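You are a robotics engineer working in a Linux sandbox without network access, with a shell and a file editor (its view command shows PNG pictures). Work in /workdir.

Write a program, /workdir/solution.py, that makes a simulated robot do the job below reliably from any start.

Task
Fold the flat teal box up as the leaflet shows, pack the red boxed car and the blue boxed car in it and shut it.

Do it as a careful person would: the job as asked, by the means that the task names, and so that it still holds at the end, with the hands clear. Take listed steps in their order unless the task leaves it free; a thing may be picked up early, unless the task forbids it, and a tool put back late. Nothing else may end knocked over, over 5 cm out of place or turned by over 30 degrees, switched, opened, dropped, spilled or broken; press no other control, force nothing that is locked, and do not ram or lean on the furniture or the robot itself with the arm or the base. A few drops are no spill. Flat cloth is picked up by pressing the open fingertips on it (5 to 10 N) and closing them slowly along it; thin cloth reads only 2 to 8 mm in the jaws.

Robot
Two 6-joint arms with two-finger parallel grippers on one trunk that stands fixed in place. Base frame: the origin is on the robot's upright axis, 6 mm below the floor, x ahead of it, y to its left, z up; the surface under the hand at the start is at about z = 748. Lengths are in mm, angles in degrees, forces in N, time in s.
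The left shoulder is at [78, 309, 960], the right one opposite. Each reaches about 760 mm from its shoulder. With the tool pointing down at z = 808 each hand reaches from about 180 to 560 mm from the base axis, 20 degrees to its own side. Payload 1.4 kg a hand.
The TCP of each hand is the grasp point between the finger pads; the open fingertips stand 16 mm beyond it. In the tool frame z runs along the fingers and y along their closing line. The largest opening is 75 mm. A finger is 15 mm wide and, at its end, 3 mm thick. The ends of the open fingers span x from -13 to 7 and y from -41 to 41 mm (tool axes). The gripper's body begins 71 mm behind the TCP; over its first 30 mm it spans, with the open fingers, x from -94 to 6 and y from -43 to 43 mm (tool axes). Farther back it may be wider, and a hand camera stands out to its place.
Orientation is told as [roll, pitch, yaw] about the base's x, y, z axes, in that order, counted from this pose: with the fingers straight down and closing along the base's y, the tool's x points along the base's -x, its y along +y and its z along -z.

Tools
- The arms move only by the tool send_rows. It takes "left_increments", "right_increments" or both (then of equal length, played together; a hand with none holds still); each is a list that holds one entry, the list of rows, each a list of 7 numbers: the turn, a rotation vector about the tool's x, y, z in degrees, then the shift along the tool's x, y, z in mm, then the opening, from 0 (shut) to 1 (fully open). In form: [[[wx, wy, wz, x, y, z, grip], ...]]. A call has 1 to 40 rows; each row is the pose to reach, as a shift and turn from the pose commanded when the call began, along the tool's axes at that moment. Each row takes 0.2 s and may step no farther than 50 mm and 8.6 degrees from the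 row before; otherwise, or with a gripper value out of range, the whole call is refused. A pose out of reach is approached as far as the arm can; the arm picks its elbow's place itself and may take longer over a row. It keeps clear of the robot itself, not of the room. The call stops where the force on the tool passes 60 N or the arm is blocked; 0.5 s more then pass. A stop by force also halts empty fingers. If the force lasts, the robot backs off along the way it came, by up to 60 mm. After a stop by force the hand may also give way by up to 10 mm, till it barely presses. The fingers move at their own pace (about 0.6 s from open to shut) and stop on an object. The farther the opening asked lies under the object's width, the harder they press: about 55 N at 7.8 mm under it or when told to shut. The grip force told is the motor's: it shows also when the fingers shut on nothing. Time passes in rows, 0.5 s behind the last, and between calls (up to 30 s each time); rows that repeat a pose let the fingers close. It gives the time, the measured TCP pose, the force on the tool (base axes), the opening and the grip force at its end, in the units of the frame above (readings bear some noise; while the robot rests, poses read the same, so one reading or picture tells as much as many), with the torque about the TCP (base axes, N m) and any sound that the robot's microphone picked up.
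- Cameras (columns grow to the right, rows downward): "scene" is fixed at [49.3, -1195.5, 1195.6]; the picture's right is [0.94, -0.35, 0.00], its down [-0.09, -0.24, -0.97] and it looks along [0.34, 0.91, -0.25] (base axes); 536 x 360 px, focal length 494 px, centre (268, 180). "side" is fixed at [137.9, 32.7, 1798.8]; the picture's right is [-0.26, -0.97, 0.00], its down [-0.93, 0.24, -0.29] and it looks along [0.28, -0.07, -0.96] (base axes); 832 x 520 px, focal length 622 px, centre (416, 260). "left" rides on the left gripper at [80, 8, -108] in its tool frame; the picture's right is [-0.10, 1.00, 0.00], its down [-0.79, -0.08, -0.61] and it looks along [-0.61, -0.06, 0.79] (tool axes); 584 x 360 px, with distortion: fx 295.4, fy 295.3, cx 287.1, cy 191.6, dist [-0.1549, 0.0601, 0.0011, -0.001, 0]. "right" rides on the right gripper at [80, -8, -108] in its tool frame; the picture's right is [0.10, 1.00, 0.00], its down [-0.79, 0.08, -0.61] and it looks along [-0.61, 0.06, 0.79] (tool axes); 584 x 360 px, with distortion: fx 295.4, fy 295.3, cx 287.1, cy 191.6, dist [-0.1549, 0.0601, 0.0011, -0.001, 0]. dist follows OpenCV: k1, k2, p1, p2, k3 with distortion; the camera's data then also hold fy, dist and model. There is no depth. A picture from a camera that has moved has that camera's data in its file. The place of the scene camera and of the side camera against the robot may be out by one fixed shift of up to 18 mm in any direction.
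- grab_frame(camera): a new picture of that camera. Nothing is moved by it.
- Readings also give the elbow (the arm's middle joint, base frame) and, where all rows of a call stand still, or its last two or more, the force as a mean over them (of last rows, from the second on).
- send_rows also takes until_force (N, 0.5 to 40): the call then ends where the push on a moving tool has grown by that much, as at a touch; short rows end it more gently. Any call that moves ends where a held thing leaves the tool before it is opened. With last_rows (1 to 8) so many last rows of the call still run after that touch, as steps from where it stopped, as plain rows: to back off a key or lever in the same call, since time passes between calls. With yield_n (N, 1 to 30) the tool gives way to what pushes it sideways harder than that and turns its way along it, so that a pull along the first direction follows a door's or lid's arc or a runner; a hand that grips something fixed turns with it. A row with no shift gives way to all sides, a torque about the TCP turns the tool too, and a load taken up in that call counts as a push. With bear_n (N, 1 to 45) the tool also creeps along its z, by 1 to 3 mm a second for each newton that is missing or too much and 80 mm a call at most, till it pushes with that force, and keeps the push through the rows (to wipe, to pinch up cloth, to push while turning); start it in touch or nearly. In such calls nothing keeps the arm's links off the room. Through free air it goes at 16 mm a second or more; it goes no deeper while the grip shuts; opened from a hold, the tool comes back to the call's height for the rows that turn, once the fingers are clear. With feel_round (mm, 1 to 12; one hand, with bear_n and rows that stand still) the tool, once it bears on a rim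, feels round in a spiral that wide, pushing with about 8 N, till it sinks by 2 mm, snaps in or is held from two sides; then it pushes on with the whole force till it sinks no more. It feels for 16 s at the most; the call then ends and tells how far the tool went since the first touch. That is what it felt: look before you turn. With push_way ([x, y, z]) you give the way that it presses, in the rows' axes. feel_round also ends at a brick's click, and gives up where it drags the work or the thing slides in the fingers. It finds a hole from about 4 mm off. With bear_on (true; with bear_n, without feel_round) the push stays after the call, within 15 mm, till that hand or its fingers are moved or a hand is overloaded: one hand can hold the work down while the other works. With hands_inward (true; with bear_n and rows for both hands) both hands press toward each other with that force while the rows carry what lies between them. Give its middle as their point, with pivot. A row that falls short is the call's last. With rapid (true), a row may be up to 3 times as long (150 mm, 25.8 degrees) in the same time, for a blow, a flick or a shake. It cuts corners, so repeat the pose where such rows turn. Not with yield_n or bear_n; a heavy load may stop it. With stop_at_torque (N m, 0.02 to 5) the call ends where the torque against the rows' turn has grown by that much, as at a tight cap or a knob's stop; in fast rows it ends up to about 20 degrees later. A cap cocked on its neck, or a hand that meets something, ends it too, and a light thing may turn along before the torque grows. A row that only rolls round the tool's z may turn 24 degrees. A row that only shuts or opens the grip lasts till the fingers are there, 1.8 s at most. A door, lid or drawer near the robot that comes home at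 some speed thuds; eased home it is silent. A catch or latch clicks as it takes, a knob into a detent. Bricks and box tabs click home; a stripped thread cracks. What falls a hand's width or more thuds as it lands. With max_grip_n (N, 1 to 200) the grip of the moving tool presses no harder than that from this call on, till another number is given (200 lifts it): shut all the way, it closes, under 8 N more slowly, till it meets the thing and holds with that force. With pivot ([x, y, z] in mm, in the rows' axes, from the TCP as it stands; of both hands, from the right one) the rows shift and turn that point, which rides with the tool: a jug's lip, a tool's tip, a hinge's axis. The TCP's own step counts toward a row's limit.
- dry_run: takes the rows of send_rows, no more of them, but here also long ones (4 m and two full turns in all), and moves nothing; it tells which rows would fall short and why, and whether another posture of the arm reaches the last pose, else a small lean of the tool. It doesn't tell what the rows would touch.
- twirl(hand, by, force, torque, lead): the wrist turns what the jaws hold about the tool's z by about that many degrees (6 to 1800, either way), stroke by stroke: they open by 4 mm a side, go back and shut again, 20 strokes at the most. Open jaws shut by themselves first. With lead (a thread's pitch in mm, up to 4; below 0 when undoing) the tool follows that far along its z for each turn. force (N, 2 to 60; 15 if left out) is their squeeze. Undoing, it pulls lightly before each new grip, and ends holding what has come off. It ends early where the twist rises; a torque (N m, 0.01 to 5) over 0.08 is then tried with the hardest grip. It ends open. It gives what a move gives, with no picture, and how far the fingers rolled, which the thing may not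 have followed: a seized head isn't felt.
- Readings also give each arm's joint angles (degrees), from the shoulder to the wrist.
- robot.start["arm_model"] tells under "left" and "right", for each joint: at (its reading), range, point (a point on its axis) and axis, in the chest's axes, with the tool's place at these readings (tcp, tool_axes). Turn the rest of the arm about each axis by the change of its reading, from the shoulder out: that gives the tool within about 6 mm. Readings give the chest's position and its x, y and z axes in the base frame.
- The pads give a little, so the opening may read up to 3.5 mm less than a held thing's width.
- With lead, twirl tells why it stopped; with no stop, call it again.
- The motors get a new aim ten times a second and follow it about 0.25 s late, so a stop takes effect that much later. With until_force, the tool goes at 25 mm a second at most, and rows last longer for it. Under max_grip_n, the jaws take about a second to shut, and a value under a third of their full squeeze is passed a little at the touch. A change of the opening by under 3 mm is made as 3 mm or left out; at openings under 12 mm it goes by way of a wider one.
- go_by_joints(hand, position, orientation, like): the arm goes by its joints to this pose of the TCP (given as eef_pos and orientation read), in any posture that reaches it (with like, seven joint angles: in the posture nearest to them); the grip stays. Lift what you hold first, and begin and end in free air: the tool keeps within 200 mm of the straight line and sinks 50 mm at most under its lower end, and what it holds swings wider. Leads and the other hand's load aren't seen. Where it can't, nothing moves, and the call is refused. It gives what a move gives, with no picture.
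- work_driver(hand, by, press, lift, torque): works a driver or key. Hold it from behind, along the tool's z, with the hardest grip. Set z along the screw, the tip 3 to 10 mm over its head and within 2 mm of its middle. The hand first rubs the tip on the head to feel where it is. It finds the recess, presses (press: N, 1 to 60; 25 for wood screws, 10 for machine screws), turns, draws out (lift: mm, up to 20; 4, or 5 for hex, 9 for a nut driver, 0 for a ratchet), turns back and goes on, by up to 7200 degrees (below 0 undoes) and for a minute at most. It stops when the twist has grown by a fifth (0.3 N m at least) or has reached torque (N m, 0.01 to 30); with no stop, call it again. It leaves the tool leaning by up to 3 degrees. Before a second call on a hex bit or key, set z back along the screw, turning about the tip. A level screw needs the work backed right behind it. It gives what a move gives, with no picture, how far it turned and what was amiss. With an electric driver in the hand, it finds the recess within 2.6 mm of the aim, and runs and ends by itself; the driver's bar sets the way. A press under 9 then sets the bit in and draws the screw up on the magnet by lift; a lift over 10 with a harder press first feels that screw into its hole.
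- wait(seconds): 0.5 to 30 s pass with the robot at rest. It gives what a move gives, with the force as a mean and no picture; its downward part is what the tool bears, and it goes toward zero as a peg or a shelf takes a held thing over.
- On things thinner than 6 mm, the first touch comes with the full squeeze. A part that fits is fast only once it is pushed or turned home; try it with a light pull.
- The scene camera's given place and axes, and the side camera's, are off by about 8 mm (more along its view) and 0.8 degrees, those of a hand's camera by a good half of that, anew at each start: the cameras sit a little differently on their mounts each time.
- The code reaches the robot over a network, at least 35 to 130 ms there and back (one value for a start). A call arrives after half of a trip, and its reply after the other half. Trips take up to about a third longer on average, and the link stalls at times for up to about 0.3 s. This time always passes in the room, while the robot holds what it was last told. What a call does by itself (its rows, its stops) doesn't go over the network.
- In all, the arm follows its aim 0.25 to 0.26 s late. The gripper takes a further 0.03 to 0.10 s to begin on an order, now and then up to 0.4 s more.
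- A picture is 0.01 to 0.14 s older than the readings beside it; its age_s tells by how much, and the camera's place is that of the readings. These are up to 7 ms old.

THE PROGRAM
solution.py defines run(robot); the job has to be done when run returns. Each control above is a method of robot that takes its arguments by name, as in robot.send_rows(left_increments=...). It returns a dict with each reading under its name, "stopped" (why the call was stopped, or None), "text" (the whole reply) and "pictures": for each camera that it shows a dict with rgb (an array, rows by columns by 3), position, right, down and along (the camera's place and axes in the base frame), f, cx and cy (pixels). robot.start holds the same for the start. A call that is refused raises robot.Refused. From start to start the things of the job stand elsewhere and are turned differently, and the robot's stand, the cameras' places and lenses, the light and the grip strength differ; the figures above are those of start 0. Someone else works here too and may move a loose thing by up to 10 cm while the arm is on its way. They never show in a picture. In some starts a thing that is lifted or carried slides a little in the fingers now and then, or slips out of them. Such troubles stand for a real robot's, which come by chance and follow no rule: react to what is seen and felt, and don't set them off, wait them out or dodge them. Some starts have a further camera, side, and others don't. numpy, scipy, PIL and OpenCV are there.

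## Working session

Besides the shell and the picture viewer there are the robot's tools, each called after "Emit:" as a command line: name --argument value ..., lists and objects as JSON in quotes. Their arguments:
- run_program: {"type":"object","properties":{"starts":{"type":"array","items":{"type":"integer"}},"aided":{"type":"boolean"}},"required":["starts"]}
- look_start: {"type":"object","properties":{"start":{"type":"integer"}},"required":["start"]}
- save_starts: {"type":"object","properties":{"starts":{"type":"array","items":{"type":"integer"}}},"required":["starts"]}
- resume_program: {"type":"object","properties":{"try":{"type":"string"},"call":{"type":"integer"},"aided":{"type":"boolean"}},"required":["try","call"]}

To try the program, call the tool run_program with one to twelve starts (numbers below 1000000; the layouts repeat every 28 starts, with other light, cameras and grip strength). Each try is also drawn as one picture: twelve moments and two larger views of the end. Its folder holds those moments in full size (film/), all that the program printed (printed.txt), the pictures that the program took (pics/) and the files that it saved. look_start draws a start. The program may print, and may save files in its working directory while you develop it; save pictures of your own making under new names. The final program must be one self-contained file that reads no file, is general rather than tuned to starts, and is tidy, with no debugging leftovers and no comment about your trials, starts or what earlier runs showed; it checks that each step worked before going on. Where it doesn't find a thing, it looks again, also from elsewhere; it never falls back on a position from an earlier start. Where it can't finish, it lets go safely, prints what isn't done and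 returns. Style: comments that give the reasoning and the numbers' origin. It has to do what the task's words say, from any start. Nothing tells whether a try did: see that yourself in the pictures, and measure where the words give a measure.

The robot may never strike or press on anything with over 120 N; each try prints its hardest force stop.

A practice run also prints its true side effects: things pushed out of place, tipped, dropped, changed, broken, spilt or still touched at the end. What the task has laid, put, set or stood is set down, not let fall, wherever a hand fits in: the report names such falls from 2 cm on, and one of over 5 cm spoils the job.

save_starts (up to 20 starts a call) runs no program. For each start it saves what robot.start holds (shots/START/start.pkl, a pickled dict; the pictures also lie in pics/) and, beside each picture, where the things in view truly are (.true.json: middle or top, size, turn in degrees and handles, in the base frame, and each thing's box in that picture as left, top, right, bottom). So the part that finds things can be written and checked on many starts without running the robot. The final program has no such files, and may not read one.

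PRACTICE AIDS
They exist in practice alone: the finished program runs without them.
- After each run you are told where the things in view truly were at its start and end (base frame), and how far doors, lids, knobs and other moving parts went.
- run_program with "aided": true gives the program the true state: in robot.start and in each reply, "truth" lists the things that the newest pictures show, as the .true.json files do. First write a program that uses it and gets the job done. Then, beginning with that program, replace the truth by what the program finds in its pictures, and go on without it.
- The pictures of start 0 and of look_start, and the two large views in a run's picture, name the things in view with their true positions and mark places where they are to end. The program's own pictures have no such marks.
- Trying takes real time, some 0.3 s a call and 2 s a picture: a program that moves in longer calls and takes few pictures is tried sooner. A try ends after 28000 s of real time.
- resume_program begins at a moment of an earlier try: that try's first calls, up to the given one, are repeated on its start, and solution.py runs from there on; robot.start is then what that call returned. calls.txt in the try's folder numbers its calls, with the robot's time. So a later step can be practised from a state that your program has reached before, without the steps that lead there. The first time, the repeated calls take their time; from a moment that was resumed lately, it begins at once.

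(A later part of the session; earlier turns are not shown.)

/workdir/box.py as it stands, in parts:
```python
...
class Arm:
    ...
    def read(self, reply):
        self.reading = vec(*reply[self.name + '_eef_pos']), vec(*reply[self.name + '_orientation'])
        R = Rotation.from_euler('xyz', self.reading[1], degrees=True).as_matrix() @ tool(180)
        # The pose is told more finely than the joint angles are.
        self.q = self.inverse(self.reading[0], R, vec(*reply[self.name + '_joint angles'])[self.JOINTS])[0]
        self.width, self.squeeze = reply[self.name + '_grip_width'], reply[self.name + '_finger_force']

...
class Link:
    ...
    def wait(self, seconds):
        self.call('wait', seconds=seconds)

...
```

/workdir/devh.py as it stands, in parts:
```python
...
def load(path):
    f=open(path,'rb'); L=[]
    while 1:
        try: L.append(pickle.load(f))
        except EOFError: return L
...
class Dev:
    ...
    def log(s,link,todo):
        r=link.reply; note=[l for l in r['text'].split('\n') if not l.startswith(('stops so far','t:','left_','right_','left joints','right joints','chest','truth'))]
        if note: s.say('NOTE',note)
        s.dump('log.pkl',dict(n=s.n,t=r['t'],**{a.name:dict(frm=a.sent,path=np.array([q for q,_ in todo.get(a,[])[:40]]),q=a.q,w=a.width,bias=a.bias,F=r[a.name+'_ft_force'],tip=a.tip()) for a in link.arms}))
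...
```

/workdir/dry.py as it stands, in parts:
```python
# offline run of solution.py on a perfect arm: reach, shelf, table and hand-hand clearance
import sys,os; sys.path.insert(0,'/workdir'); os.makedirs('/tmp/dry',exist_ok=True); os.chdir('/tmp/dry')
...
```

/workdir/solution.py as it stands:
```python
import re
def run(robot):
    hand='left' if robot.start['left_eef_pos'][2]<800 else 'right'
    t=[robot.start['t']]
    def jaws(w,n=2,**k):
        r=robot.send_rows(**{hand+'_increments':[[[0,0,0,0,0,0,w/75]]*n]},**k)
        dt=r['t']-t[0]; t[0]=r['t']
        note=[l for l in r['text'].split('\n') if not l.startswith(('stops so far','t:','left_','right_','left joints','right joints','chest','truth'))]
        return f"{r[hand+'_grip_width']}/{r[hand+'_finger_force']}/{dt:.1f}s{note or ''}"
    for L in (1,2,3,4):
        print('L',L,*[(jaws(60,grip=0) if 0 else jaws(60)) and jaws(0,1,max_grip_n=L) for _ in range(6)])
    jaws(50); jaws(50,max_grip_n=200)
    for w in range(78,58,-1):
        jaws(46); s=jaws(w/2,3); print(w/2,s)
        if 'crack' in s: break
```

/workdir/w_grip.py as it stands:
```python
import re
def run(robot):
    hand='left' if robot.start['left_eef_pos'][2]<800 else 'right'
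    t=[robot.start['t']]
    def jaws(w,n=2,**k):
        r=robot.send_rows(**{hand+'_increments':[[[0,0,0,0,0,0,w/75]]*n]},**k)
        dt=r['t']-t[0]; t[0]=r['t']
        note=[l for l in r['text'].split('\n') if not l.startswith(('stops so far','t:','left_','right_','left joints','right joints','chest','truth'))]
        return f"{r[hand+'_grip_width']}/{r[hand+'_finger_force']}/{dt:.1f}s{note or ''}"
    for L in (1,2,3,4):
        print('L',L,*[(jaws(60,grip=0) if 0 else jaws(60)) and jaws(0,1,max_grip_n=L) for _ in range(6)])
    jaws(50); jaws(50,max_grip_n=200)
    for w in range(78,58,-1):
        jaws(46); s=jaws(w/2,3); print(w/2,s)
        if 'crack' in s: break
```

```bash
cd /workdir && python - <<'E'
s=open('w_grip.py').read()
a=s.index("    for L in (1,2,3,4)"); b=s.index("    for w in range")
s=s[:a]+'''    for w in range(41,28,-1):
        s=[jaws(44,1) and jaws(w,2) for _ in range(3)]; print(w,*s)
        if 'crack' in str(s): break
'''
open('w_grip.py','w').write(s); open('solution.py','w').write(s)
E
```

```text
(no output)
```

Emit:
resume_program --try "087_start16" --call 22

```text
start 16: the program ran to its end; ended at 78 s after 24 calls; force stops 0; side effects: boxed car broken; picture: runs/089_start16/film.png
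truly, at the start (base frame, mm): flat teal box middle [316.0, -48.0, 736.0], turned -104.0 degrees; boxed car middle [474.0, 129.0, 747.0], turned -169.0 degrees; flat teal box inside top [318.0, -48.0, 737.0], turned -104.0 degrees; boxed car middle [332.0, -304.0, 747.0], turned 126.0 degrees; flat teal box right back ear middle [380.0, -164.0, 736.0], turned to 0.0 degrees (shut 90.0, open 0.0); flat teal box right side middle [293.0, -143.0, 736.0], turned to 0.0 degrees (shut 90.0, open 0.0); square mast middle [415.0, 353.0, 821.0], turned -94.0 degrees; flat teal box right lid wing middle [469.0, -176.0, 736.0], turned to 0.0 degrees (shut 90.0, open 0.0); flat teal box back wall middle [404.0, -69.0, 736.0], turned to -0.0 degrees (shut 90.0, open 0.0); block battery middle [278.0, 402.0, 745.0], turned -94.0 degrees; flat teal box right front ear middle [203.0, -121.0, 736.0], turned to -0.0 degrees (shut 90.0, open 0.0); knurled top nut middle [273.0, 477.0, 746.0], turned 176.0 degrees; flat teal box lid middle [487.0, -90.0, 736.0], turned to -0.0 degrees (shut 90.0, open 0.0); battery cover middle [273.0, 322.0, 747.0], turned -94.0 degrees; flat teal box front wall middle [228.0, -27.0, 736.0], turned to -0.0 degrees (shut 90.0, open 0.0); white lamp pod middle [275.0, 568.0, 746.0], turned -94.0 degrees
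truly, at the end (base frame, mm): flat teal box middle [316.0, -48.0, 736.0], turned -104.0 degrees; boxed car middle [475.0, 128.0, 747.0], turned -169.0 degrees; flat teal box inside top [318.0, -48.0, 737.0], turned -104.0 degrees; boxed car middle [332.0, -304.0, 747.0], turned 126.0 degrees; flat teal box left back ear middle [427.0, 26.0, 736.0], turned to 0.0 degrees (shut 90.0, open 0.0); flat teal box left lid wing middle [511.0, -5.0, 736.0], turned to 0.0 degrees (shut 90.0, open 0.0); flat teal box left side middle [339.0, 47.0, 736.0], turned to 0.0 degrees (shut 90.0, open 0.0); flat teal box back wall middle [404.0, -69.0, 736.0], turned to -0.0 degrees (shut 90.0, open 0.0); flat teal box lid middle [487.0, -90.0, 736.0], turned to -0.0 degrees (shut 90.0, open 0.0); flat teal box left front ear middle [249.0, 69.0, 736.0], turned to -0.0 degrees (shut 90.0, open 0.0); square mast middle [415.0, 353.0, 821.0], turned -94.0 degrees; flat teal box right back ear middle [380.0, -164.0, 736.0], turned to 0.0 degrees (shut 90.0, open 0.0); flat teal box right side middle [293.0, -143.0, 736.0], turned to 0.0 degrees (shut 90.0, open 0.0); flat teal box lid flap middle [566.0, -109.0, 736.0], turned to 0.0 degrees (shut 90.0, open 0.0); battery cover middle [273.0, 322.0, 747.0], turned -94.0 degrees; crank pulley middle [273.0, -439.0, 743.0], turned -94.0 degrees
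truly, parts that move: flat teal box right back ear turns from 90 (shut) to 0 (open) degrees: 0 at the start, 0 to 0 on the way, 0 at the end; flat teal box right side turns from 90 (shut) to 0 (open) degrees: 0 at the start, 0 to 0 on the way, 0 at the end; flat teal box right lid wing turns from 90 (shut) to 0 (open) degrees: 0 at the start, 0 to 0 on the way, 0 at the end; flat teal box back wall turns from 90 (shut) to 0 (open) degrees: -0 at the start, -0 to -0 on the way, -0 at the end; flat teal box right front ear turns from 90 (shut) to 0 (open) degrees: -0 at the start, -0 to -0 on the way, -0 at the end; flat teal box lid turns from 90 (shut) to 0 (open) degrees: -0 at the start, -0 to -0 on the way, -0 at the end; flat teal box front wall turns from 90 (shut) to 0 (open) degrees: -0 at the start, -0 to -0 on the way, -0 at the end; flat teal box left back ear turns from 90 (shut) to 0 (open) degrees: 0 at the start, 0 to 0 on the way, 0 at the end
41 40.9/0.0/1.0s 40.9/0.0/0.9s 40.9/0.1/0.9s
40 39.7/0.1/1.0s 39.7/0.0/1.0s 39.7/0.1/1.0s
39 38.8/0.4/1.1s 38.8/0.4/1.1s 39.1/0.1/1.2s
38 37.8/0.1/1.6s['heard: crack'] 37.8/0.1/0.9s 37.8/0.1/1.1s
```

Emit:
resume_program --try "087_start25" --call 32

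```text
start 25: the program ran to its end; ended at 150 s after 54 calls; force stops 0; side effects: boxed car broken; picture: runs/090_start25/film.png
truly, at the start (base frame, mm): flat teal box middle [298.0, 83.0, 738.0], turned -102.0 degrees; boxed car middle [300.0, 368.0, 750.0], turned -48.0 degrees; flat teal box inside top [300.0, 82.0, 740.0], turned -102.0 degrees; boxed car middle [362.0, -146.0, 750.0], turned 77.0 degrees; flat teal box right side middle [278.0, -13.0, 738.0], turned to 0.0 degrees (shut 90.0, open 0.0); flat teal box right front ear middle [187.0, 6.0, 738.0], turned to -0.0 degrees (shut 90.0, open 0.0); flat teal box right back ear middle [367.0, -32.0, 738.0], turned to 0.0 degrees (shut 90.0, open 0.0); flat teal box front wall middle [209.0, 101.0, 738.0], turned to -0.0 degrees (shut 90.0, open 0.0); flat teal box back wall middle [387.0, 64.0, 738.0], turned to -0.0 degrees (shut 90.0, open 0.0); flat teal box wall top middle [185.0, 106.0, 738.0], turned to -0.0 degrees (shut 90.0, open 0.0); flat teal box inner wall middle [161.0, 111.0, 738.0], turned to 0.0 degrees (shut 90.0, open 0.0); flat teal box right lid wing middle [456.0, -40.0, 738.0], turned to 0.0 degrees (shut 90.0, open 0.0); flat teal box left side middle [318.0, 179.0, 738.0], turned to 0.0 degrees (shut 90.0, open 0.0); flat teal box lid middle [471.0, 47.0, 738.0], turned to -0.0 degrees (shut 90.0, open 0.0); flat teal box left front ear middle [227.0, 197.0, 738.0], turned to -0.0 degrees (shut 90.0, open 0.0); flat teal box left back ear middle [406.0, 160.0, 738.0], turned to 0.0 degrees (shut 90.0, open 0.0)
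truly, at the end (base frame, mm): flat teal box middle [298.0, 83.0, 738.0], turned -102.0 degrees; boxed car middle [501.0, 207.0, 750.0], turned -2.0 degrees; flat teal box inside top [300.0, 82.0, 740.0], turned -102.0 degrees; boxed car middle [363.0, -146.0, 750.0], turned 78.0 degrees; flat teal box right back ear middle [367.0, -32.0, 738.0], turned to 0.0 degrees (shut 90.0, open 0.0); intake manifold middle [391.0, -274.0, 749.0], turned -86.0 degrees; flat teal box right lid wing middle [456.0, -40.0, 738.0], turned to 0.0 degrees (shut 90.0, open 0.0); flat teal box right side middle [278.0, -13.0, 738.0], turned to 0.0 degrees (shut 90.0, open 0.0); finned valve cover middle [392.0, -355.0, 746.0], turned -86.0 degrees; flat teal box back wall middle [387.0, 64.0, 738.0], turned to -0.0 degrees (shut 90.0, open 0.0); carburetor middle [282.0, -362.0, 750.0], turned -86.0 degrees; flat teal box lid middle [471.0, 47.0, 738.0], turned to -0.0 degrees (shut 90.0, open 0.0); flat teal box left side middle [318.0, 179.0, 738.0], turned to 0.0 degrees (shut 90.0, open 0.0); flat teal box right front ear middle [187.0, 6.0, 738.0], turned to -0.0 degrees (shut 90.0, open 0.0); flat teal box left front ear middle [227.0, 197.0, 738.0], turned to -0.0 degrees (shut 90.0, open 0.0); flat teal box left back ear middle [406.0, 160.0, 738.0], turned to 0.0 degrees (shut 90.0, open 0.0)
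truly, parts that move: flat teal box right side turns from 90 (shut) to 0 (open) degrees: 0 at the start, 0 to 0 on the way, 0 at the end; flat teal box right front ear turns from 90 (shut) to 0 (open) degrees: -0 at the start, -0 to -0 on the way, -0 at the end; flat teal box right back ear turns from 90 (shut) to 0 (open) degrees: 0 at the start, 0 to 0 on the way, 0 at the end; flat teal box front wall turns from 90 (shut) to 0 (open) degrees: -0 at the start, -0 to -0 on the way, -0 at the end; flat teal box back wall turns from 90 (shut) to 0 (open) degrees: -0 at the start, -0 to -0 on the way, -0 at the end; flat teal box wall top turns from 90 (shut) to 0 (open) degrees: -0 at the start, -0 to -0 on the way, -0 at the end; flat teal box inner wall turns from 90 (shut) to 0 (open) degrees: 0 at the start, 0 to 0 on the way, 0 at the end; flat teal box right lid wing turns from 90 (shut) to 0 (open) degrees: 0 at the start, 0 to 0 on the way, 0 at the end
41 41.0/0.1/1.0s 41.0/0.0/1.0s 41.0/0.1/1.0s
40 40.1/0.1/1.2s 40.1/0.1/1.0s 40.1/0.1/1.2s
39 39.0/0.1/1.2s 39.0/0.0/1.0s 39.0/0.1/1.2s
38 38.0/0.0/1.3s 38.0/0.0/1.2s 38.0/0.0/1.3s
37 37.0/0.0/1.2s 37.0/0.1/1.3s 37.0/0.1/1.2s
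36 36.3/1.3/1.2s 36.3/1.3/1.0s 36.5/0.1/5.8s
35 34.4/7.2/1.1s['stopped in row 2 (right hand): the held thing left the tool; the commanded pose is now the measured one'] 35.5/0.4/5.8s 34.0/8.0/1.5s
34 34.6/2.9/1.3s 34.4/4.9/1.2s 33.4/8.1/1.1s['stopped in row 2 (right hand): the held thing left the tool; the commanded pose is now the measured one']
33 33.1/0.0/1.7s['heard: crack', 'stopped in row 2 (right hand): the held thing left the tool; the commanded pose is now the measured one'] 33.1/0.1/1.2s 33.1/0.1/1.2s
```

Emit:
resume_program --try "087_start20" --call 22

```text
start 20: the program ran to its end; ended at 100 s after 36 calls; force stops 0; side effects: boxed car broken; picture: runs/091_start20/film.png
truly, at the start (base frame, mm): flat teal box middle [401.0, -14.0, 742.0], turned -98.0 degrees; boxed car middle [461.0, 234.0, 756.0], turned 92.0 degrees; flat teal box inside top [403.0, -14.0, 744.0], turned -98.0 degrees; boxed car middle [426.0, -188.0, 756.0], turned 161.0 degrees; battery cover middle [338.0, 420.0, 754.0], turned -94.0 degrees; block battery middle [344.0, 499.0, 751.0], turned -94.0 degrees; square mast middle [480.0, 450.0, 826.0], turned -94.0 degrees; flat teal box right front ear middle [296.0, -99.0, 742.0], turned to -0.0 degrees (shut 90.0, open 0.0); knurled top nut middle [339.0, 575.0, 752.0], turned 176.0 degrees; flat teal box right side middle [388.0, -112.0, 742.0], turned to 0.0 degrees (shut 90.0, open 0.0); flat teal box front wall middle [311.0, -2.0, 742.0], turned to -0.0 degrees (shut 90.0, open 0.0); flat teal box wall top middle [287.0, 2.0, 742.0], turned to -0.0 degrees (shut 90.0, open 0.0); flat teal box inner wall middle [262.0, 5.0, 742.0], turned to 0.0 degrees (shut 90.0, open 0.0); white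 lamp pod middle [342.0, 665.0, 753.0], turned -94.0 degrees; crank pulley middle [334.0, -342.0, 749.0], turned -94.0 degrees; flat teal box right back ear middle [477.0, -124.0, 742.0], turned to 0.0 degrees (shut 90.0, open 0.0)
truly, at the end (base frame, mm): flat teal box middle [401.0, -14.0, 742.0], turned -98.0 degrees; boxed car middle [462.0, 234.0, 756.0], turned 92.0 degrees; flat teal box inside top [403.0, -14.0, 744.0], turned -98.0 degrees; boxed car middle [426.0, -188.0, 756.0], turned 161.0 degrees; flat teal box left side middle [415.0, 83.0, 742.0], turned to 0.0 degrees (shut 90.0, open 0.0); flat teal box left back ear middle [504.0, 70.0, 742.0], turned to 0.0 degrees (shut 90.0, open 0.0); flat teal box left front ear middle [323.0, 96.0, 742.0], turned to -0.0 degrees (shut 90.0, open 0.0); square mast middle [480.0, 450.0, 826.0], turned -94.0 degrees; battery cover middle [338.0, 420.0, 754.0], turned -94.0 degrees; crank pulley middle [334.0, -342.0, 749.0], turned -94.0 degrees; flat teal box left lid wing middle [591.0, 48.0, 742.0], turned to 0.0 degrees (shut 90.0, open 0.0); carburetor middle [324.0, -421.0, 753.0], turned -94.0 degrees; intake manifold middle [444.0, -350.0, 753.0], turned -94.0 degrees; flat teal box back wall middle [491.0, -27.0, 742.0], turned to -0.0 degrees (shut 90.0, open 0.0); flat teal box right front ear middle [296.0, -99.0, 742.0], turned to -0.0 degrees (shut 90.0, open 0.0); flat teal box right side middle [388.0, -112.0, 742.0], turned to 0.0 degrees (shut 90.0, open 0.0)
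truly, parts that move: flat teal box right front ear turns from 90 (shut) to 0 (open) degrees: -0 at the start, -0 to -0 on the way, -0 at the end; flat teal box right side turns from 90 (shut) to 0 (open) degrees: 0 at the start, 0 to 0 on the way, 0 at the end; flat teal box front wall turns from 90 (shut) to 0 (open) degrees: -0 at the start, -0 to -0 on the way, -0 at the end; flat teal box wall top turns from 90 (shut) to 0 (open) degrees: -0 at the start, -0 to -0 on the way, -0 at the end; flat teal box inner wall turns from 90 (shut) to 0 (open) degrees: 0 at the start, 0 to 0 on the way, 0 at the end; flat teal box right back ear turns from 90 (shut) to 0 (open) degrees: 0 at the start, 0 to 0 on the way, 0 at the end; flat teal box left front ear turns from 90 (shut) to 0 (open) degrees: -0 at the start, -0 to -0 on the way, -0 at the end; flat teal box left side turns from 90 (shut) to 0 (open) degrees: 0 at the start, 0 to 0 on the way, 0 at the end
41 40.7/0.0/1.0s 40.7/0.0/0.9s 40.7/0.1/1.0s
40 39.5/0.1/1.0s 39.5/0.1/0.9s 39.5/0.1/1.0s
39 38.8/0.1/0.9s 38.8/0.1/1.1s 38.8/0.1/1.2s
38 37.6/0.0/1.0s 37.6/0.0/1.1s 37.6/0.1/1.2s
37 36.9/2.8/1.2s 37.2/0.3/1.1s 37.2/0.4/5.7s
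36 36.1/0.0/1.6s['heard: crack', 'stopped in row 2 (left hand): the held thing left the tool; the commanded pose is now the measured one'] 36.1/0.1/1.2s 36.1/0.1/1.2s
```

```bash
cd /workdir && cat > t42.py <<'E'
import sys,glob,re
from devh import *
for r in sorted(glob.glob('runs/081*')+glob.glob('runs/073*')+glob.glob('runs/087*')):
    try: L={l['n']:l for l in load(r+'/log.pkl')}
    except: continue
    out=[]
    for line in open(r+'/dev.txt'):
        if 'gripped' in line or ('pinched' in line and not any('P' in o for o in out)):
            n=int(line.split()[0]); h='left' if len(L[n]['left']['path']) else 'right'
            if n-1 in L: out.append(('P' if 'pinched' in line else '')+f"{L[n-1][h]['w']-L[n][h]['w']:.0f}mm/{L[n]['t']-L[n-1]['t']:.1f}s")
    print(r[5:],*out)
E
python t42.py; python - <<'E'
import pickle
s=pickle.load(open('/workdir/runs/087_start16/start.pkl','rb')); print(s.keys())
E
```

```text
073_start1 32mm/3.4s 32mm/3.4s P30mm/1.6s 33mm/3.6s 32mm/3.2s
073_start2
073_start3 32mm/3.4s P30mm/2.2s 32mm/3.4s 32mm/3.4s 33mm/3.4s
073_start4 28mm/3.2s P30mm/1.6s
073_start5 28mm/3.2s 28mm/3.2s P30mm/2.6s
073_start7 29mm/3.2s 29mm/3.3s P29mm/2.3s 28mm/3.2s 28mm/3.2s
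073_start8 33mm/3.4s P30mm/2.2s 34mm/3.9s 34mm/3.5s 33mm/3.3s
073_start9 33mm/3.3s 33mm/3.3s P30mm/2.0s 33mm/3.4s
081_start10 29mm/3.1s P30mm/1.9s 29mm/3.1s 30mm/3.1s 29mm/3.2s
081_start11 29mm/3.2s 29mm/3.2s P30mm/2.0s 29mm/3.2s 29mm/3.2s 29mm/3.2s
081_start12 32mm/3.4s 32mm/3.4s P30mm/2.0s 33mm/3.9s 32mm/3.4s
081_start13 32mm/3.3s 33mm/3.4s P30mm/1.6s 66mm/5.0s 32mm/3.4s 34mm/3.4s
081_start16 32mm/3.2s 33mm/3.7s P31mm/2.2s 33mm/3.4s 35mm/3.7s
081_start17 33mm/3.4s 33mm/3.2s P30mm/1.6s 33mm/3.4s 34mm/3.4s
081_start18 31mm/3.4s 31mm/3.3s P30mm/2.4s 30mm/3.6s 30mm/3.2s
081_start19 66mm/5.1s
081_start2 29mm/3.2s P30mm/2.2s 31mm/3.2s 31mm/3.4s 31mm/3.4s
081_start4 28mm/3.2s P30mm/1.7s 28mm/3.1s 28mm/3.2s 28mm/3.2s
081_start7 29mm/3.3s 29mm/3.2s P30mm/2.1s
081_start8 34mm/3.4s P30mm/1.9s 34mm/3.9s
087_start16 30mm/2.9s 27mm/2.9s P30mm/2.2s 30mm/3.2s 33mm/3.3s
087_start19 28mm/3.2s P30mm/2.1s 27mm/2.9s 28mm/3.4s 28mm/3.2s
087_start2 28mm/3.3s P30mm/2.6s 30mm/3.2s 30mm/3.2s 30mm/3.2s
087_start20 29mm/3.1s 29mm/3.2s P30mm/2.4s 29mm/3.3s 30mm/3.2s
087_start21 30mm/3.2s P29mm/1.6s 33mm/3.4s 32mm/3.4s 33mm/3.8s
087_start22 32mm/3.3s P30mm/1.6s 32mm/3.4s 32mm/3.3s 32mm/3.3s
087_start23 27mm/3.3s P30mm/1.8s 28mm/3.2s 28mm/3.2s 28mm/3.3s
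087_start24 28mm/3.5s 28mm/3.3s P30mm/2.4s 28mm/3.2s 28mm/3.3s
087_start25 32mm/3.4s 36mm/3.7s P29mm/2.5s 32mm/3.4s 40mm/4.4s
087_start26 28mm/3.2s 28mm/3.2s P30mm/2.1s 28mm/3.8s 28mm/3.2s
087_start27 32mm/3.4s 32mm/3.4s P30mm/2.0s 32mm/3.4s 32mm/3.4s
087_start7 28mm/3.3s 28mm/3.3s P30mm/2.7s 28mm/3.1s 28mm/3.2s
dict_keys(['stopped', 'text', 't', 'left_eef_pos', 'left_orientation', 'left_ft_force', 'left_torque', 'left_grip_width', 'left_finger_force', 'left_joint angles', 'left_elbow', 'right_eef_pos', 'right_orientation', 'right_ft_force', 'right_torque', 'right_grip_width', 'right_finger_force', 'right_joint angles', 'right_elbow', 'chest position', 'chest axes', 'truth', 'arm_model'])
```

```bash
cd /workdir && python - <<'E'
s=open('w_grip.py').read()
a=s.index("    for w in range")
s=s[:a]+'''    def course(w,n,**k):
        r=robot.send_rows(**{hand+'_increments':[[[0,0,0,0,0,0.6*course.s,w/75]]]},**k); course.s*=-1; t0=t[0]
        out=[r]+[robot.grab_frame(camera='scene') for _ in range(n)]; t[0]=out[-1]['t']
        return ' '.join(f"{r['t']-t0:.1f}:{r.get(hand+'_grip_width')}/{r.get(hand+'_finger_force')}" for r in out)
    course.s=1
    print(jaws(75,1),jaws(44,1,max_grip_n=3),jaws(75,1))
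    print(course(44,8))
    print(*[jaws(w,1) for w in (60,59,58,57,56,55,54,52,50,48,46)])
    for w in range(40,31,-1):
        s=[jaws(w+4,1)+' > '+jaws(w,2) for _ in range(2)]; print(w,*s,sep='   ')
        if 'crack' in str(s): break
    for _ in range(2): print(jaws(58,1),course(0,10))
'''
open('w_grip.py','w').write(s); open('solution.py','w').write(s)
E
```

```text
(no output)
```

Emit:
resume_program --try "087_start16" --call 22

```text
start 16: the program crashed; ended at 61 s after 12 calls; force stops 0; side effects: none; picture: runs/092_start16/film.png
truly, at the start (base frame, mm): flat teal box middle [316.0, -48.0, 736.0], turned -104.0 degrees; boxed car middle [474.0, 129.0, 747.0], turned -169.0 degrees; flat teal box inside top [318.0, -48.0, 737.0], turned -104.0 degrees; boxed car middle [332.0, -304.0, 747.0], turned 126.0 degrees; flat teal box right back ear middle [380.0, -164.0, 736.0], turned to 0.0 degrees (shut 90.0, open 0.0); flat teal box right side middle [293.0, -143.0, 736.0], turned to 0.0 degrees (shut 90.0, open 0.0); square mast middle [415.0, 353.0, 821.0], turned -94.0 degrees; flat teal box right lid wing middle [469.0, -176.0, 736.0], turned to 0.0 degrees (shut 90.0, open 0.0); flat teal box back wall middle [404.0, -69.0, 736.0], turned to -0.0 degrees (shut 90.0, open 0.0); block battery middle [278.0, 402.0, 745.0], turned -94.0 degrees; flat teal box right front ear middle [203.0, -121.0, 736.0], turned to -0.0 degrees (shut 90.0, open 0.0); knurled top nut middle [273.0, 477.0, 746.0], turned 176.0 degrees; flat teal box lid middle [487.0, -90.0, 736.0], turned to -0.0 degrees (shut 90.0, open 0.0); battery cover middle [273.0, 322.0, 747.0], turned -94.0 degrees; flat teal box front wall middle [228.0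, -27.0, 736.0], turned to -0.0 degrees (shut 90.0, open 0.0); white lamp pod middle [275.0, 568.0, 746.0], turned -94.0 degrees
truly, at the end (base frame, mm): flat teal box middle [316.0, -48.0, 736.0], turned -104.0 degrees; boxed car middle [474.0, 129.0, 747.0], turned -169.0 degrees; flat teal box inside top [318.0, -48.0, 737.0], turned -104.0 degrees; boxed car middle [332.0, -304.0, 747.0], turned 126.0 degrees; flat teal box left back ear middle [427.0, 26.0, 736.0], turned to 0.0 degrees (shut 90.0, open 0.0); flat teal box left lid wing middle [511.0, -5.0, 736.0], turned to 0.0 degrees (shut 90.0, open 0.0); flat teal box left side middle [339.0, 47.0, 736.0], turned to 0.0 degrees (shut 90.0, open 0.0); flat teal box back wall middle [404.0, -69.0, 736.0], turned to -0.0 degrees (shut 90.0, open 0.0); flat teal box lid middle [487.0, -90.0, 736.0], turned to -0.0 degrees (shut 90.0, open 0.0); flat teal box left front ear middle [249.0, 69.0, 736.0], turned to -0.0 degrees (shut 90.0, open 0.0); square mast middle [415.0, 353.0, 821.0], turned -94.0 degrees; flat teal box right back ear middle [380.0, -164.0, 736.0], turned to 0.0 degrees (shut 90.0, open 0.0); flat teal box lid flap middle [566.0, -109.0, 736.0], turned to 0.0 degrees (shut 90.0, open 0.0); flat teal box right side middle [293.0, -143.0, 736.0], turned to 0.0 degrees (shut 90.0, open 0.0); battery cover middle [273.0, 322.0, 747.0], turned -94.0 degrees; crank pulley middle [273.0, -439.0, 743.0], turned -94.0 degrees
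truly, parts that move: flat teal box right back ear turns from 90 (shut) to 0 (open) degrees: 0 at the start, 0 to 0 on the way, 0 at the end; flat teal box right side turns from 90 (shut) to 0 (open) degrees: 0 at the start, 0 to 0 on the way, 0 at the end; flat teal box right lid wing turns from 90 (shut) to 0 (open) degrees: 0 at the start, 0 to 0 on the way, 0 at the end; flat teal box back wall turns from 90 (shut) to 0 (open) degrees: -0 at the start, -0 to -0 on the way, -0 at the end; flat teal box right front ear turns from 90 (shut) to 0 (open) degrees: -0 at the start, -0 to -0 on the way, -0 at the end; flat teal box lid turns from 90 (shut) to 0 (open) degrees: -0 at the start, -0 to -0 on the way, -0 at the end; flat teal box front wall turns from 90 (shut) to 0 (open) degrees: -0 at the start, -0 to -0 on the way, -0 at the end; flat teal box left back ear turns from 90 (shut) to 0 (open) degrees: 0 at the start, 0 to 0 on the way, 0 at the end
74.7/0.1/0.9s 43.7/0.0/2.6s 74.7/0.0/0.9s
Traceback (most recent call last):
  File "solution.py", line 16, in run
    print(course(44,8))
          ~~~~~~^^^^^^
  File "solution.py", line 12, in course
    out=[r]+[robot.grab_frame(camera='scene') for _ in range(n)]; t[0]=out[-1]['t']
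                                                                       ~~~~~~~^^^^^
KeyError: 't'
```

```bash
cd /workdir && python - <<'E'
s=open('w_grip.py').read()
a=s.index("    def course")
s=s[:a]+'''    print(jaws(64,1,max_grip_n=3),*[jaws(w,1) for w in (60,59,58,57,56,55,54,52,50,48,46)])
    for w in range(40,29,-1):
        s=[jaws(w+4,1)+' > '+jaws(w,2) for _ in range(3)]; print(w,*s,sep='   ')
        if 'crack' in str(s): break
'''
open('w_grip.py','w').write(s); open('solution.py','w').write(s)
E
```

```text
(no output)
```

Emit:
resume_program --try "087_start16" --call 22

```text
start 16: the program ran to its end; ended at 86 s after 30 calls; force stops 0; side effects: boxed car broken; picture: runs/093_start16/film.png
truly, at the start (base frame, mm): flat teal box middle [316.0, -48.0, 736.0], turned -104.0 degrees; boxed car middle [474.0, 129.0, 747.0], turned -169.0 degrees; flat teal box inside top [318.0, -48.0, 737.0], turned -104.0 degrees; boxed car middle [332.0, -304.0, 747.0], turned 126.0 degrees; flat teal box right back ear middle [380.0, -164.0, 736.0], turned to 0.0 degrees (shut 90.0, open 0.0); flat teal box right side middle [293.0, -143.0, 736.0], turned to 0.0 degrees (shut 90.0, open 0.0); square mast middle [415.0, 353.0, 821.0], turned -94.0 degrees; flat teal box right lid wing middle [469.0, -176.0, 736.0], turned to 0.0 degrees (shut 90.0, open 0.0); flat teal box back wall middle [404.0, -69.0, 736.0], turned to -0.0 degrees (shut 90.0, open 0.0); block battery middle [278.0, 402.0, 745.0], turned -94.0 degrees; flat teal box right front ear middle [203.0, -121.0, 736.0], turned to -0.0 degrees (shut 90.0, open 0.0); knurled top nut middle [273.0, 477.0, 746.0], turned 176.0 degrees; flat teal box lid middle [487.0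, -90.0, 736.0], turned to -0.0 degrees (shut 90.0, open 0.0); battery cover middle [273.0, 322.0, 747.0], turned -94.0 degrees; flat teal box front wall middle [228.0, -27.0, 736.0], turned to -0.0 degrees (shut 90.0, open 0.0); white lamp pod middle [275.0, 568.0, 746.0], turned -94.0 degrees
truly, at the end (base frame, mm): flat teal box middle [316.0, -48.0, 736.0], turned -104.0 degrees; boxed car middle [474.0, 129.0, 747.0], turned -169.0 degrees; flat teal box inside top [318.0, -48.0, 737.0], turned -104.0 degrees; boxed car middle [332.0, -304.0, 747.0], turned 126.0 degrees; flat teal box left back ear middle [427.0, 26.0, 736.0], turned to 0.0 degrees (shut 90.0, open 0.0); flat teal box left lid wing middle [511.0, -5.0, 736.0], turned to 0.0 degrees (shut 90.0, open 0.0); flat teal box left side middle [339.0, 47.0, 736.0], turned to 0.0 degrees (shut 90.0, open 0.0); flat teal box back wall middle [404.0, -69.0, 736.0], turned to -0.0 degrees (shut 90.0, open 0.0); flat teal box lid middle [487.0, -90.0, 736.0], turned to -0.0 degrees (shut 90.0, open 0.0); flat teal box left front ear middle [249.0, 69.0, 736.0], turned to -0.0 degrees (shut 90.0, open 0.0); square mast middle [415.0, 353.0, 821.0], turned -94.0 degrees; flat teal box right back ear middle [380.0, -164.0, 736.0], turned to 0.0 degrees (shut 90.0, open 0.0); flat teal box right side middle [293.0, -143.0, 736.0], turned to 0.0 degrees (shut 90.0, open 0.0); flat teal box lid flap middle [566.0, -109.0, 736.0], turned to 0.0 degrees (shut 90.0, open 0.0); battery cover middle [273.0, 322.0, 747.0], turned -94.0 degrees; crank pulley middle [273.0, -439.0, 743.0], turned -94.0 degrees
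truly, parts that move: flat teal box right back ear turns from 90 (shut) to 0 (open) degrees: 0 at the start, 0 to 0 on the way, 0 at the end; flat teal box right side turns from 90 (shut) to 0 (open) degrees: 0 at the start, 0 to 0 on the way, 0 at the end; flat teal box right lid wing turns from 90 (shut) to 0 (open) degrees: 0 at the start, 0 to 0 on the way, 0 at the end; flat teal box back wall turns from 90 (shut) to 0 (open) degrees: -0 at the start, -0 to -0 on the way, -0 at the end; flat teal box right front ear turns from 90 (shut) to 0 (open) degrees: -0 at the start, -0 to -0 on the way, -0 at the end; flat teal box lid turns from 90 (shut) to 0 (open) degrees: -0 at the start, -0 to -0 on the way, -0 at the end; flat teal box front wall turns from 90 (shut) to 0 (open) degrees: -0 at the start, -0 to -0 on the way, -0 at the end; flat teal box left back ear turns from 90 (shut) to 0 (open) degrees: 0 at the start, 0 to 0 on the way, 0 at the end
64.8/0.1/1.2s 60.8/0.1/0.8s 59.8/0.0/1.3s 58.9/0.0/1.2s 54.9/0.1/0.8s 54.9/0.1/1.3s 54.9/0.0/0.7s 54.9/0.1/0.8s 50.8/0.0/1.3s 50.8/0.0/0.7s 47.7/0.1/1.3s 46.8/0.2/1.2s
40   42.8/0.0/1.3s > 39.7/0.1/1.0s   43.7/0.0/1.0s > 40.9/0.1/0.9s   43.7/0.1/1.3s > 40.9/0.0/0.9s
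39   43.7/0.0/0.8s > 39.7/0.2/1.2s   42.8/0.1/0.7s > 39.7/0.0/1.0s   42.8/0.1/1.2s > 38.8/0.5/1.0s
38   41.9/0.1/1.3s > 38.4/2.2/0.9s   42.2/0.0/1.3s > 38.4/0.1/1.5s['heard: crack', 'stopped in row 2 (left hand): the held thing left the tool; the commanded pose is now the measured one']   42.5/0.0/1.3s > 36.3/0.0/1.1s
```

```bash
cd /workdir && cat > t43.py <<'E'
import sys,glob,re
from devh import *
seen={}
for r in sorted(glob.glob('runs/081*')+glob.glob('runs/073*')+glob.glob('runs/087*')):
    s=load(r+'/start.pkl')[0]
    cars=[t for t in s['truth'] if t['name']=='boxed car']
    if not seen: print(cars[0])
    ws=[(re.sub(r'\[[^]]*\]','',l).split()[4],re.findall(r'\[([^]]*)\]',l)[1].split()[2]) for l in open(r+'/dev.txt') if 'gripped' in l]
    z=[t for t in s['truth'] if t['name']=='flat teal box'][0]['centre'][2]
    seen[r]=(cars[0].get('size') if cars else [0,0,0],r[5:],' '.join(f'{w}@{float(h)-(z if float(h)>100 else 0):.0f}' for w,h in ws))
for v in sorted(seen.values(),key=lambda v:v[0][2]): print(*v)
E
python t43.py; sed -n 1,30p src/f*.py
```

```text
{'name': 'boxed car', 'centre': [324.0, 232.0, 750.0], 'size': [83.0, 35.0, 26.0], 'yaw': -9.0, 'tilt': 0, 'foot_top_z': [737.0, 764.0]}
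[83.0, 35.0, 26.0] 073_start1 34.1@6 33.9@7 33.2@7 34.1@10
[93.0, 39.0, 26.0] 073_start5 38.3@8 38.3@7
[93.0, 39.0, 26.0] 081_start16 33.5@10 33.5@10 33.2@7 30.7@8
[93.0, 39.0, 26.0] 087_start16 36.0@10 38.8@7 35.6@8 32.9@8
[81.0, 34.0, 26.0] 087_start22 33.6@5 34.6@9 33.6@9 33.6@8
[87.0, 36.0, 26.0] 087_start25 34.0@7 30.0@8 33.1@8 25.6@7
[81.0, 34.0, 27.0] 073_start9 32.9@10 32.9@9 32.9@8
[83.0, 35.0, 27.0] 081_start12 33.8@8 33.8@11 33.8@8 34.1@8
[82.0, 34.0, 27.0] 081_start17 32.8@4 32.8@5 32.2@8 32.5@9
[93.0, 39.0, 27.0] 087_start23 38.5@5 38.5@7 38.5@7 38.5@6
[92.0, 38.0, 27.0] 087_start24 38.1@7 38.1@7 38.1@8 38.1@8
[91.0, 38.0, 28.0] 073_start4 37.6@9
[91.0, 38.0, 28.0] 073_start7 37.5@7 37.5@6 37.5@7 37.3@7
[91.0, 38.0, 28.0] 081_start11 37.2@5 37.5@7 37.2@7 37.4@7 37.4@7
[86.0, 36.0, 28.0] 081_start18 35.2@5 35.2@6 35.2@9 36.0@8
[91.0, 38.0, 28.0] 081_start4 37.6@9 37.6@7 37.6@7 37.6@8
[91.0, 38.0, 28.0] 081_start7 37.5@6 37.3@6
[82.0, 34.0, 28.0] 087_start21 36.5@7 33.4@7 33.8@7 33.8@9
[91.0, 38.0, 28.0] 087_start7 37.8@7 37.5@7 37.5@8 37.5@7
[82.0, 34.0, 29.0] 081_start13 33.8@10 33.1@9 0.0@10 33.5@7 32.4@8
[86.0, 36.0, 30.0] 073_start2 
[83.0, 35.0, 30.0] 073_start3 33.9@8 33.5@7 33.5@9 33.5@9
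[80.0, 34.0, 30.0] 073_start8 33.1@7 31.7@9 31.3@10 33.1@8
[89.0, 37.0, 30.0] 081_start10 36.5@9 36.5@7 36.7@9 36.5@8
[93.0, 39.0, 30.0] 081_start19 0.0@8
[86.0, 36.0, 30.0] 081_start2 37.5@7 35.1@8 35.1@8 35.1@8
[80.0, 34.0, 30.0] 081_start8 32.0@7 31.7@8
[93.0, 39.0, 30.0] 087_start19 38.2@9 38.4@7 38.2@8 38.2@8
[86.0, 36.0, 30.0] 087_start2 37.8@7 35.7@7 35.6@7 35.7@8
[89.0, 37.0, 30.0] 087_start20 36.5@6 36.5@7 36.5@7 36.5@8
[91.0, 38.0, 30.0] 087_start26 37.6@7 37.6@8 37.6@9 37.6@8
[82.0, 34.0, 30.0] 087_start27 33.7@7 33.9@5 34.4@8 33.9@8

# ---------------------------------------------------------- seeing the cars

Car = namedtuple('Car', 'place yaw length score')
CAR_LENGTH, CAR_HEIGHT = 86, 28             # middle of the sizes; the width is 0.42 of the length
CAR_SCORE = 0.45                            # a carton scores 0.5 to 1, other things of its colour less
# Points along the four sides of a carton, in lengths, with their outward normals.
CAR_RIM = np.array([(a, s * 0.21, 0, s) for s in (-1, 1) for a in np.linspace(-0.43, 0.43, 6)]
                   + [(s * 0.5, a, s, 0) for s in (-1, 1) for a in np.linspace(-0.16, 0.16, 6)])
# How white the print on a carton's top is: a car on a white panel, and a band with its name.
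CAR_PRINT = vec(*map(int, '366533322223334553'
                          '398544444444445883'
                          '398222000002333883'
                          '399986312478888983'
                          '388888888888888883'
                          '211244444444441112'
                          '222244444444441122'))
CAR_TOP = np.array([(x / 18, y * 0.06) for y in range(-3, 4) for x in np.arange(-8.5, 9)])


def car_images(view, colour):
    """A tint that is high on the carton, also under glare, and low on the wood
    and its shadows; and the whiteness."""
    r, g, b = rgb = np.moveaxis(cv2.GaussianBlur(view.rgb, (0, 0), 0.7), 2, 0)
    if colour == 'red':
        tint = (r - g - 1.2 * np.maximum(g - b, 0)) / (r + g + 150)
    else:
        tint = (b - np.maximum(g, r - 40)) / (b + g + 40)
    return tint, cv2.GaussianBlur(rgb.min(0), (0, 0), 1)
```

```bash
cd /workdir && cat > w_grip2.py <<'E'
import re
def run(robot):
    hand='right'
    t=[robot.start['t']]; s=[1]
    def jaws(ws,move=0,**k):
        s[0]*=-1
        r=robot.send_rows(**{hand+'_increments':[[[0,0,0,0,0,s[0]*move*(i+1),w/75] for i,w in enumerate(ws)]]},**k)
        dt=r['t']-t[0]; t[0]=r['t']
        note=[l for l in r['text'].split('\n') if not l.startswith(('stops so far','t:','left_','right_','left joints','right joints','chest','truth'))]
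        return f"{r[hand+'_grip_width']}/{r[hand+'_finger_force']}/{dt:.1f}s{note or ''}"
    print(robot.grab_frame(camera='right')['text'], robot.grab_frame(camera='right').keys())
    print(robot.dry_run(right_increments=[[[0,0,0,0,0,0,1]]]))
    for w in (50,40,30,25,20,17,15,13): print(w,*[jaws([75],2) and jaws([w],2) for _ in range(4)])
    print('small',jaws([50]),*[(w,jaws([w])) for w in (49,48,47,46,44,42,40,37,34,31,27,23)])
    jaws([75],max_grip_n=3)
    for n in range(1,7): print(n,*[jaws([75]*n,2) and jaws([0]*n,2) for _ in range(6)])
    jaws([75],max_grip_n=12)
    for n in range(1,3): print(n,*[jaws([75]*n,2) and jaws([0]*n,2) for _ in range(6)])
    jaws([75],max_grip_n=25)
    for n in range(1,3): print(n,*[jaws([75]*n,2) and jaws([0]*n,2) for _ in range(6)])
E
cp w_grip2.py solution.py
```

```text
(no output)
```

Emit:
resume_program --try "087_start16" --call 22

```text
start 16: the program ran to its end; ended at 289 s after 203 calls; force stops 0; side effects: none; picture: runs/094_start16/film.png
truly, at the start (base frame, mm): flat teal box middle [316.0, -48.0, 736.0], turned -104.0 degrees; boxed car middle [474.0, 129.0, 747.0], turned -169.0 degrees; flat teal box inside top [318.0, -48.0, 737.0], turned -104.0 degrees; boxed car middle [332.0, -304.0, 747.0], turned 126.0 degrees; flat teal box right back ear middle [380.0, -164.0, 736.0], turned to 0.0 degrees (shut 90.0, open 0.0); flat teal box right side middle [293.0, -143.0, 736.0], turned to 0.0 degrees (shut 90.0, open 0.0); square mast middle [415.0, 353.0, 821.0], turned -94.0 degrees; flat teal box right lid wing middle [469.0, -176.0, 736.0], turned to 0.0 degrees (shut 90.0, open 0.0); flat teal box back wall middle [404.0, -69.0, 736.0], turned to -0.0 degrees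 (shut 90.0, open 0.0); block battery middle [278.0, 402.0, 745.0], turned -94.0 degrees; flat teal box right front ear middle [203.0, -121.0, 736.0], turned to -0.0 degrees (shut 90.0, open 0.0); knurled top nut middle [273.0, 477.0, 746.0], turned 176.0 degrees; flat teal box lid middle [487.0, -90.0, 736.0], turned to -0.0 degrees (shut 90.0, open 0.0); battery cover middle [273.0, 322.0, 747.0], turned -94.0 degrees; flat teal box front wall middle [228.0, -27.0, 736.0], turned to -0.0 degrees (shut 90.0, open 0.0); white lamp pod middle [275.0, 568.0, 746.0], turned -94.0 degrees
truly, at the end (base frame, mm): flat teal box middle [316.0, -48.0, 736.0], turned -104.0 degrees; boxed car middle [474.0, 129.0, 747.0], turned -169.0 degrees; flat teal box inside top [318.0, -48.0, 737.0], turned -104.0 degrees; boxed car middle [332.0, -304.0, 747.0], turned 126.0 degrees; flat teal box left back ear middle [427.0, 26.0, 736.0], turned to 0.0 degrees (shut 90.0, open 0.0); flat teal box left lid wing middle [511.0, -5.0, 736.0], turned to 0.0 degrees (shut 90.0, open 0.0); flat teal box left side middle [339.0, 47.0, 736.0], turned to 0.0 degrees (shut 90.0, open 0.0); flat teal box back wall middle [404.0, -69.0, 736.0], turned to -0.0 degrees (shut 90.0, open 0.0); flat teal box lid middle [487.0, -90.0, 736.0], turned to -0.0 degrees (shut 90.0, open 0.0); flat teal box left front ear middle [249.0, 69.0, 736.0], turned to -0.0 degrees (shut 90.0, open 0.0); square mast middle [415.0, 353.0, 821.0], turned -94.0 degrees; flat teal box lid flap middle [566.0, -109.0, 736.0], turned to 0.0 degrees (shut 90.0, open 0.0); flat teal box right back ear middle [380.0, -164.0, 736.0], turned to 0.0 degrees (shut 90.0, open 0.0); flat teal box right side middle [293.0, -143.0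, 736.0], turned to 0.0 degrees (shut 90.0, open 0.0); battery cover middle [273.0, 322.0, 747.0], turned -94.0 degrees; crank pulley middle [273.0, -439.0, 743.0], turned -94.0 degrees
truly, parts that move: flat teal box right back ear turns from 90 (shut) to 0 (open) degrees: 0 at the start, 0 to 0 on the way, 0 at the end; flat teal box right side turns from 90 (shut) to 0 (open) degrees: 0 at the start, 0 to 0 on the way, 0 at the end; flat teal box right lid wing turns from 90 (shut) to 0 (open) degrees: 0 at the start, 0 to 0 on the way, 0 at the end; flat teal box back wall turns from 90 (shut) to 0 (open) degrees: -0 at the start, -0 to -0 on the way, -0 at the end; flat teal box right front ear turns from 90 (shut) to 0 (open) degrees: -0 at the start, -0 to -0 on the way, -0 at the end; flat teal box lid turns from 90 (shut) to 0 (open) degrees: -0 at the start, -0 to -0 on the way, -0 at the end; flat teal box front wall turns from 90 (shut) to 0 (open) degrees: -0 at the start, -0 to -0 on the way, -0 at the end; flat teal box left back ear turns from 90 (shut) to 0 (open) degrees: 0 at the start, 0 to 0 on the way, 0 at the end
taken dict_keys(['stopped', 'text', 'taken', 'pictures'])
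{'stopped': None, 'text': 'every row is in reach', 'every row is in reach': '', 'pictures': {}}
50 49.9/0.1/1.3s 49.9/0.0/0.8s 49.9/0.1/1.3s 49.9/0.0/1.3s
40 40.0/0.0/0.8s 40.0/0.1/1.2s 40.0/0.1/1.3s 40.0/0.1/1.3s
30 29.8/0.1/1.2s 29.4/0.0/0.8s 30.4/0.1/1.3s 30.7/0.0/1.2s
25 25.1/0.1/1.3s 24.8/0.0/1.3s 24.8/0.1/1.3s 25.1/0.0/1.3s
20 20.5/0.0/1.3s 19.8/0.0/1.3s 19.8/0.0/1.2s 20.5/0.1/1.2s
17 17.4/0.0/1.3s 16.7/0.0/0.8s 16.7/0.0/1.2s 17.1/0.1/1.3s
15 14.9/0.1/0.8s 14.6/0.0/1.2s 15.2/0.0/1.3s 14.6/0.1/1.3s
13 12.7/0.0/1.2s 12.4/0.0/1.3s 12.4/0.0/1.3s 12.7/0.0/1.2s
small 49.6/0.1/1.0s (49, '49.6/0.0/0.8s') (48, '49.6/0.1/0.7s') (47, '46.8/0.1/1.3s') (46, '46.8/0.0/0.7s') (44, '43.7/0.0/0.8s') (42, '43.7/0.0/0.7s') (40, '39.7/0.0/0.8s') (37, '36.6/0.1/1.3s') (34, '33.8/0.1/1.3s') (31, '30.7/0.1/0.8s') (27, '26.7/0.2/1.2s') (23, '22.6/0.0/1.3s')
1 66.0/0.1/0.8s 57.4/0.0/1.2s 66.0/0.0/0.8s 66.0/0.1/0.8s 62.9/0.0/0.8s 53.9/0.0/1.5s
2 62.9/0.2/1.0s 60.1/0.0/1.1s 61.7/0.1/1.0s 62.9/0.1/0.9s 62.9/0.0/0.9s 63.2/0.1/1.0s
3 60.1/0.0/1.2s 60.1/0.1/1.2s 60.1/0.0/1.2s 60.1/0.0/1.1s 60.1/0.0/1.2s 57.0/0.0/1.5s
4 54.2/0.2/1.5s 57.0/0.1/1.4s 53.9/0.0/1.5s 57.0/0.0/1.3s 57.4/0.1/1.4s 57.0/0.0/1.4s
5 53.9/0.1/1.6s 53.9/0.1/1.5s 54.2/0.1/1.5s 53.9/0.0/1.5s 48.0/0.0/1.9s 53.9/0.0/1.6s
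6 51.1/0.1/1.7s 49.0/0.0/1.8s 48.0/0.1/2.0s 51.1/0.1/1.8s 51.1/0.0/1.8s 48.0/0.0/1.8s
1 66.0/0.1/0.8s 62.9/0.1/0.9s 66.0/0.1/0.8s 63.2/0.0/0.9s 57.0/0.0/1.4s 57.0/0.0/1.4s
2 57.4/0.0/1.3s 60.1/0.1/1.1s 60.1/0.1/1.0s 63.5/0.0/0.9s 52.7/0.1/1.5s 59.8/0.2/1.1s
1 50.8/0.1/1.2s 50.8/0.0/1.3s 62.9/0.0/0.8s 59.2/0.2/0.8s 53.3/0.2/1.2s 51.8/0.0/1.3s
2 54.9/0.1/1.1s 55.2/0.1/1.1s 51.1/0.0/1.3s 59.5/0.0/0.9s 58.9/0.1/0.9s 54.9/0.0/1.1s
```

```bash
cd /workdir && cat > w_grip.py <<'E'
import re
def run(robot):
    hand='left' if robot.start['left_eef_pos'][2]<800 else 'right'
    t=[robot.start['t']]
    def fmt(r):
        dt=r['t']-t[0]; t[0]=r['t']
        note=[l for l in r['text'].split('\n') if not l.startswith(('stops so far','t:','left_','right_','left joints','right joints','chest','truth'))]
        note=('CRACK' if 'crack' in str(note) else '')+('LEFT' if 'held thing' in str(note) else '')
        return f"{r[hand+'_grip_width']}/{r[hand+'_finger_force']}/{dt:.1f}s{note}"
    def jaws(w,n=1,**k): return fmt(robot.send_rows(**{hand+'_increments':[[[0,0,0,0,0,0,w/75]]*n]},**k))
    for w in range(40,29,-1):
        for _ in range(3):
            s=[jaws(w+6),jaws(w+3),jaws(w),fmt(robot.wait(seconds=0.5)),fmt(robot.wait(seconds=0.5))]; print(w,*s)
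            if float(s[-1].split('/')[1])<0.3: break
            if 'CRACK' in str(s): return
        if 'CRACK' in str(s): return
E
cp w_grip.py solution.py
```

```text
(no output)
```

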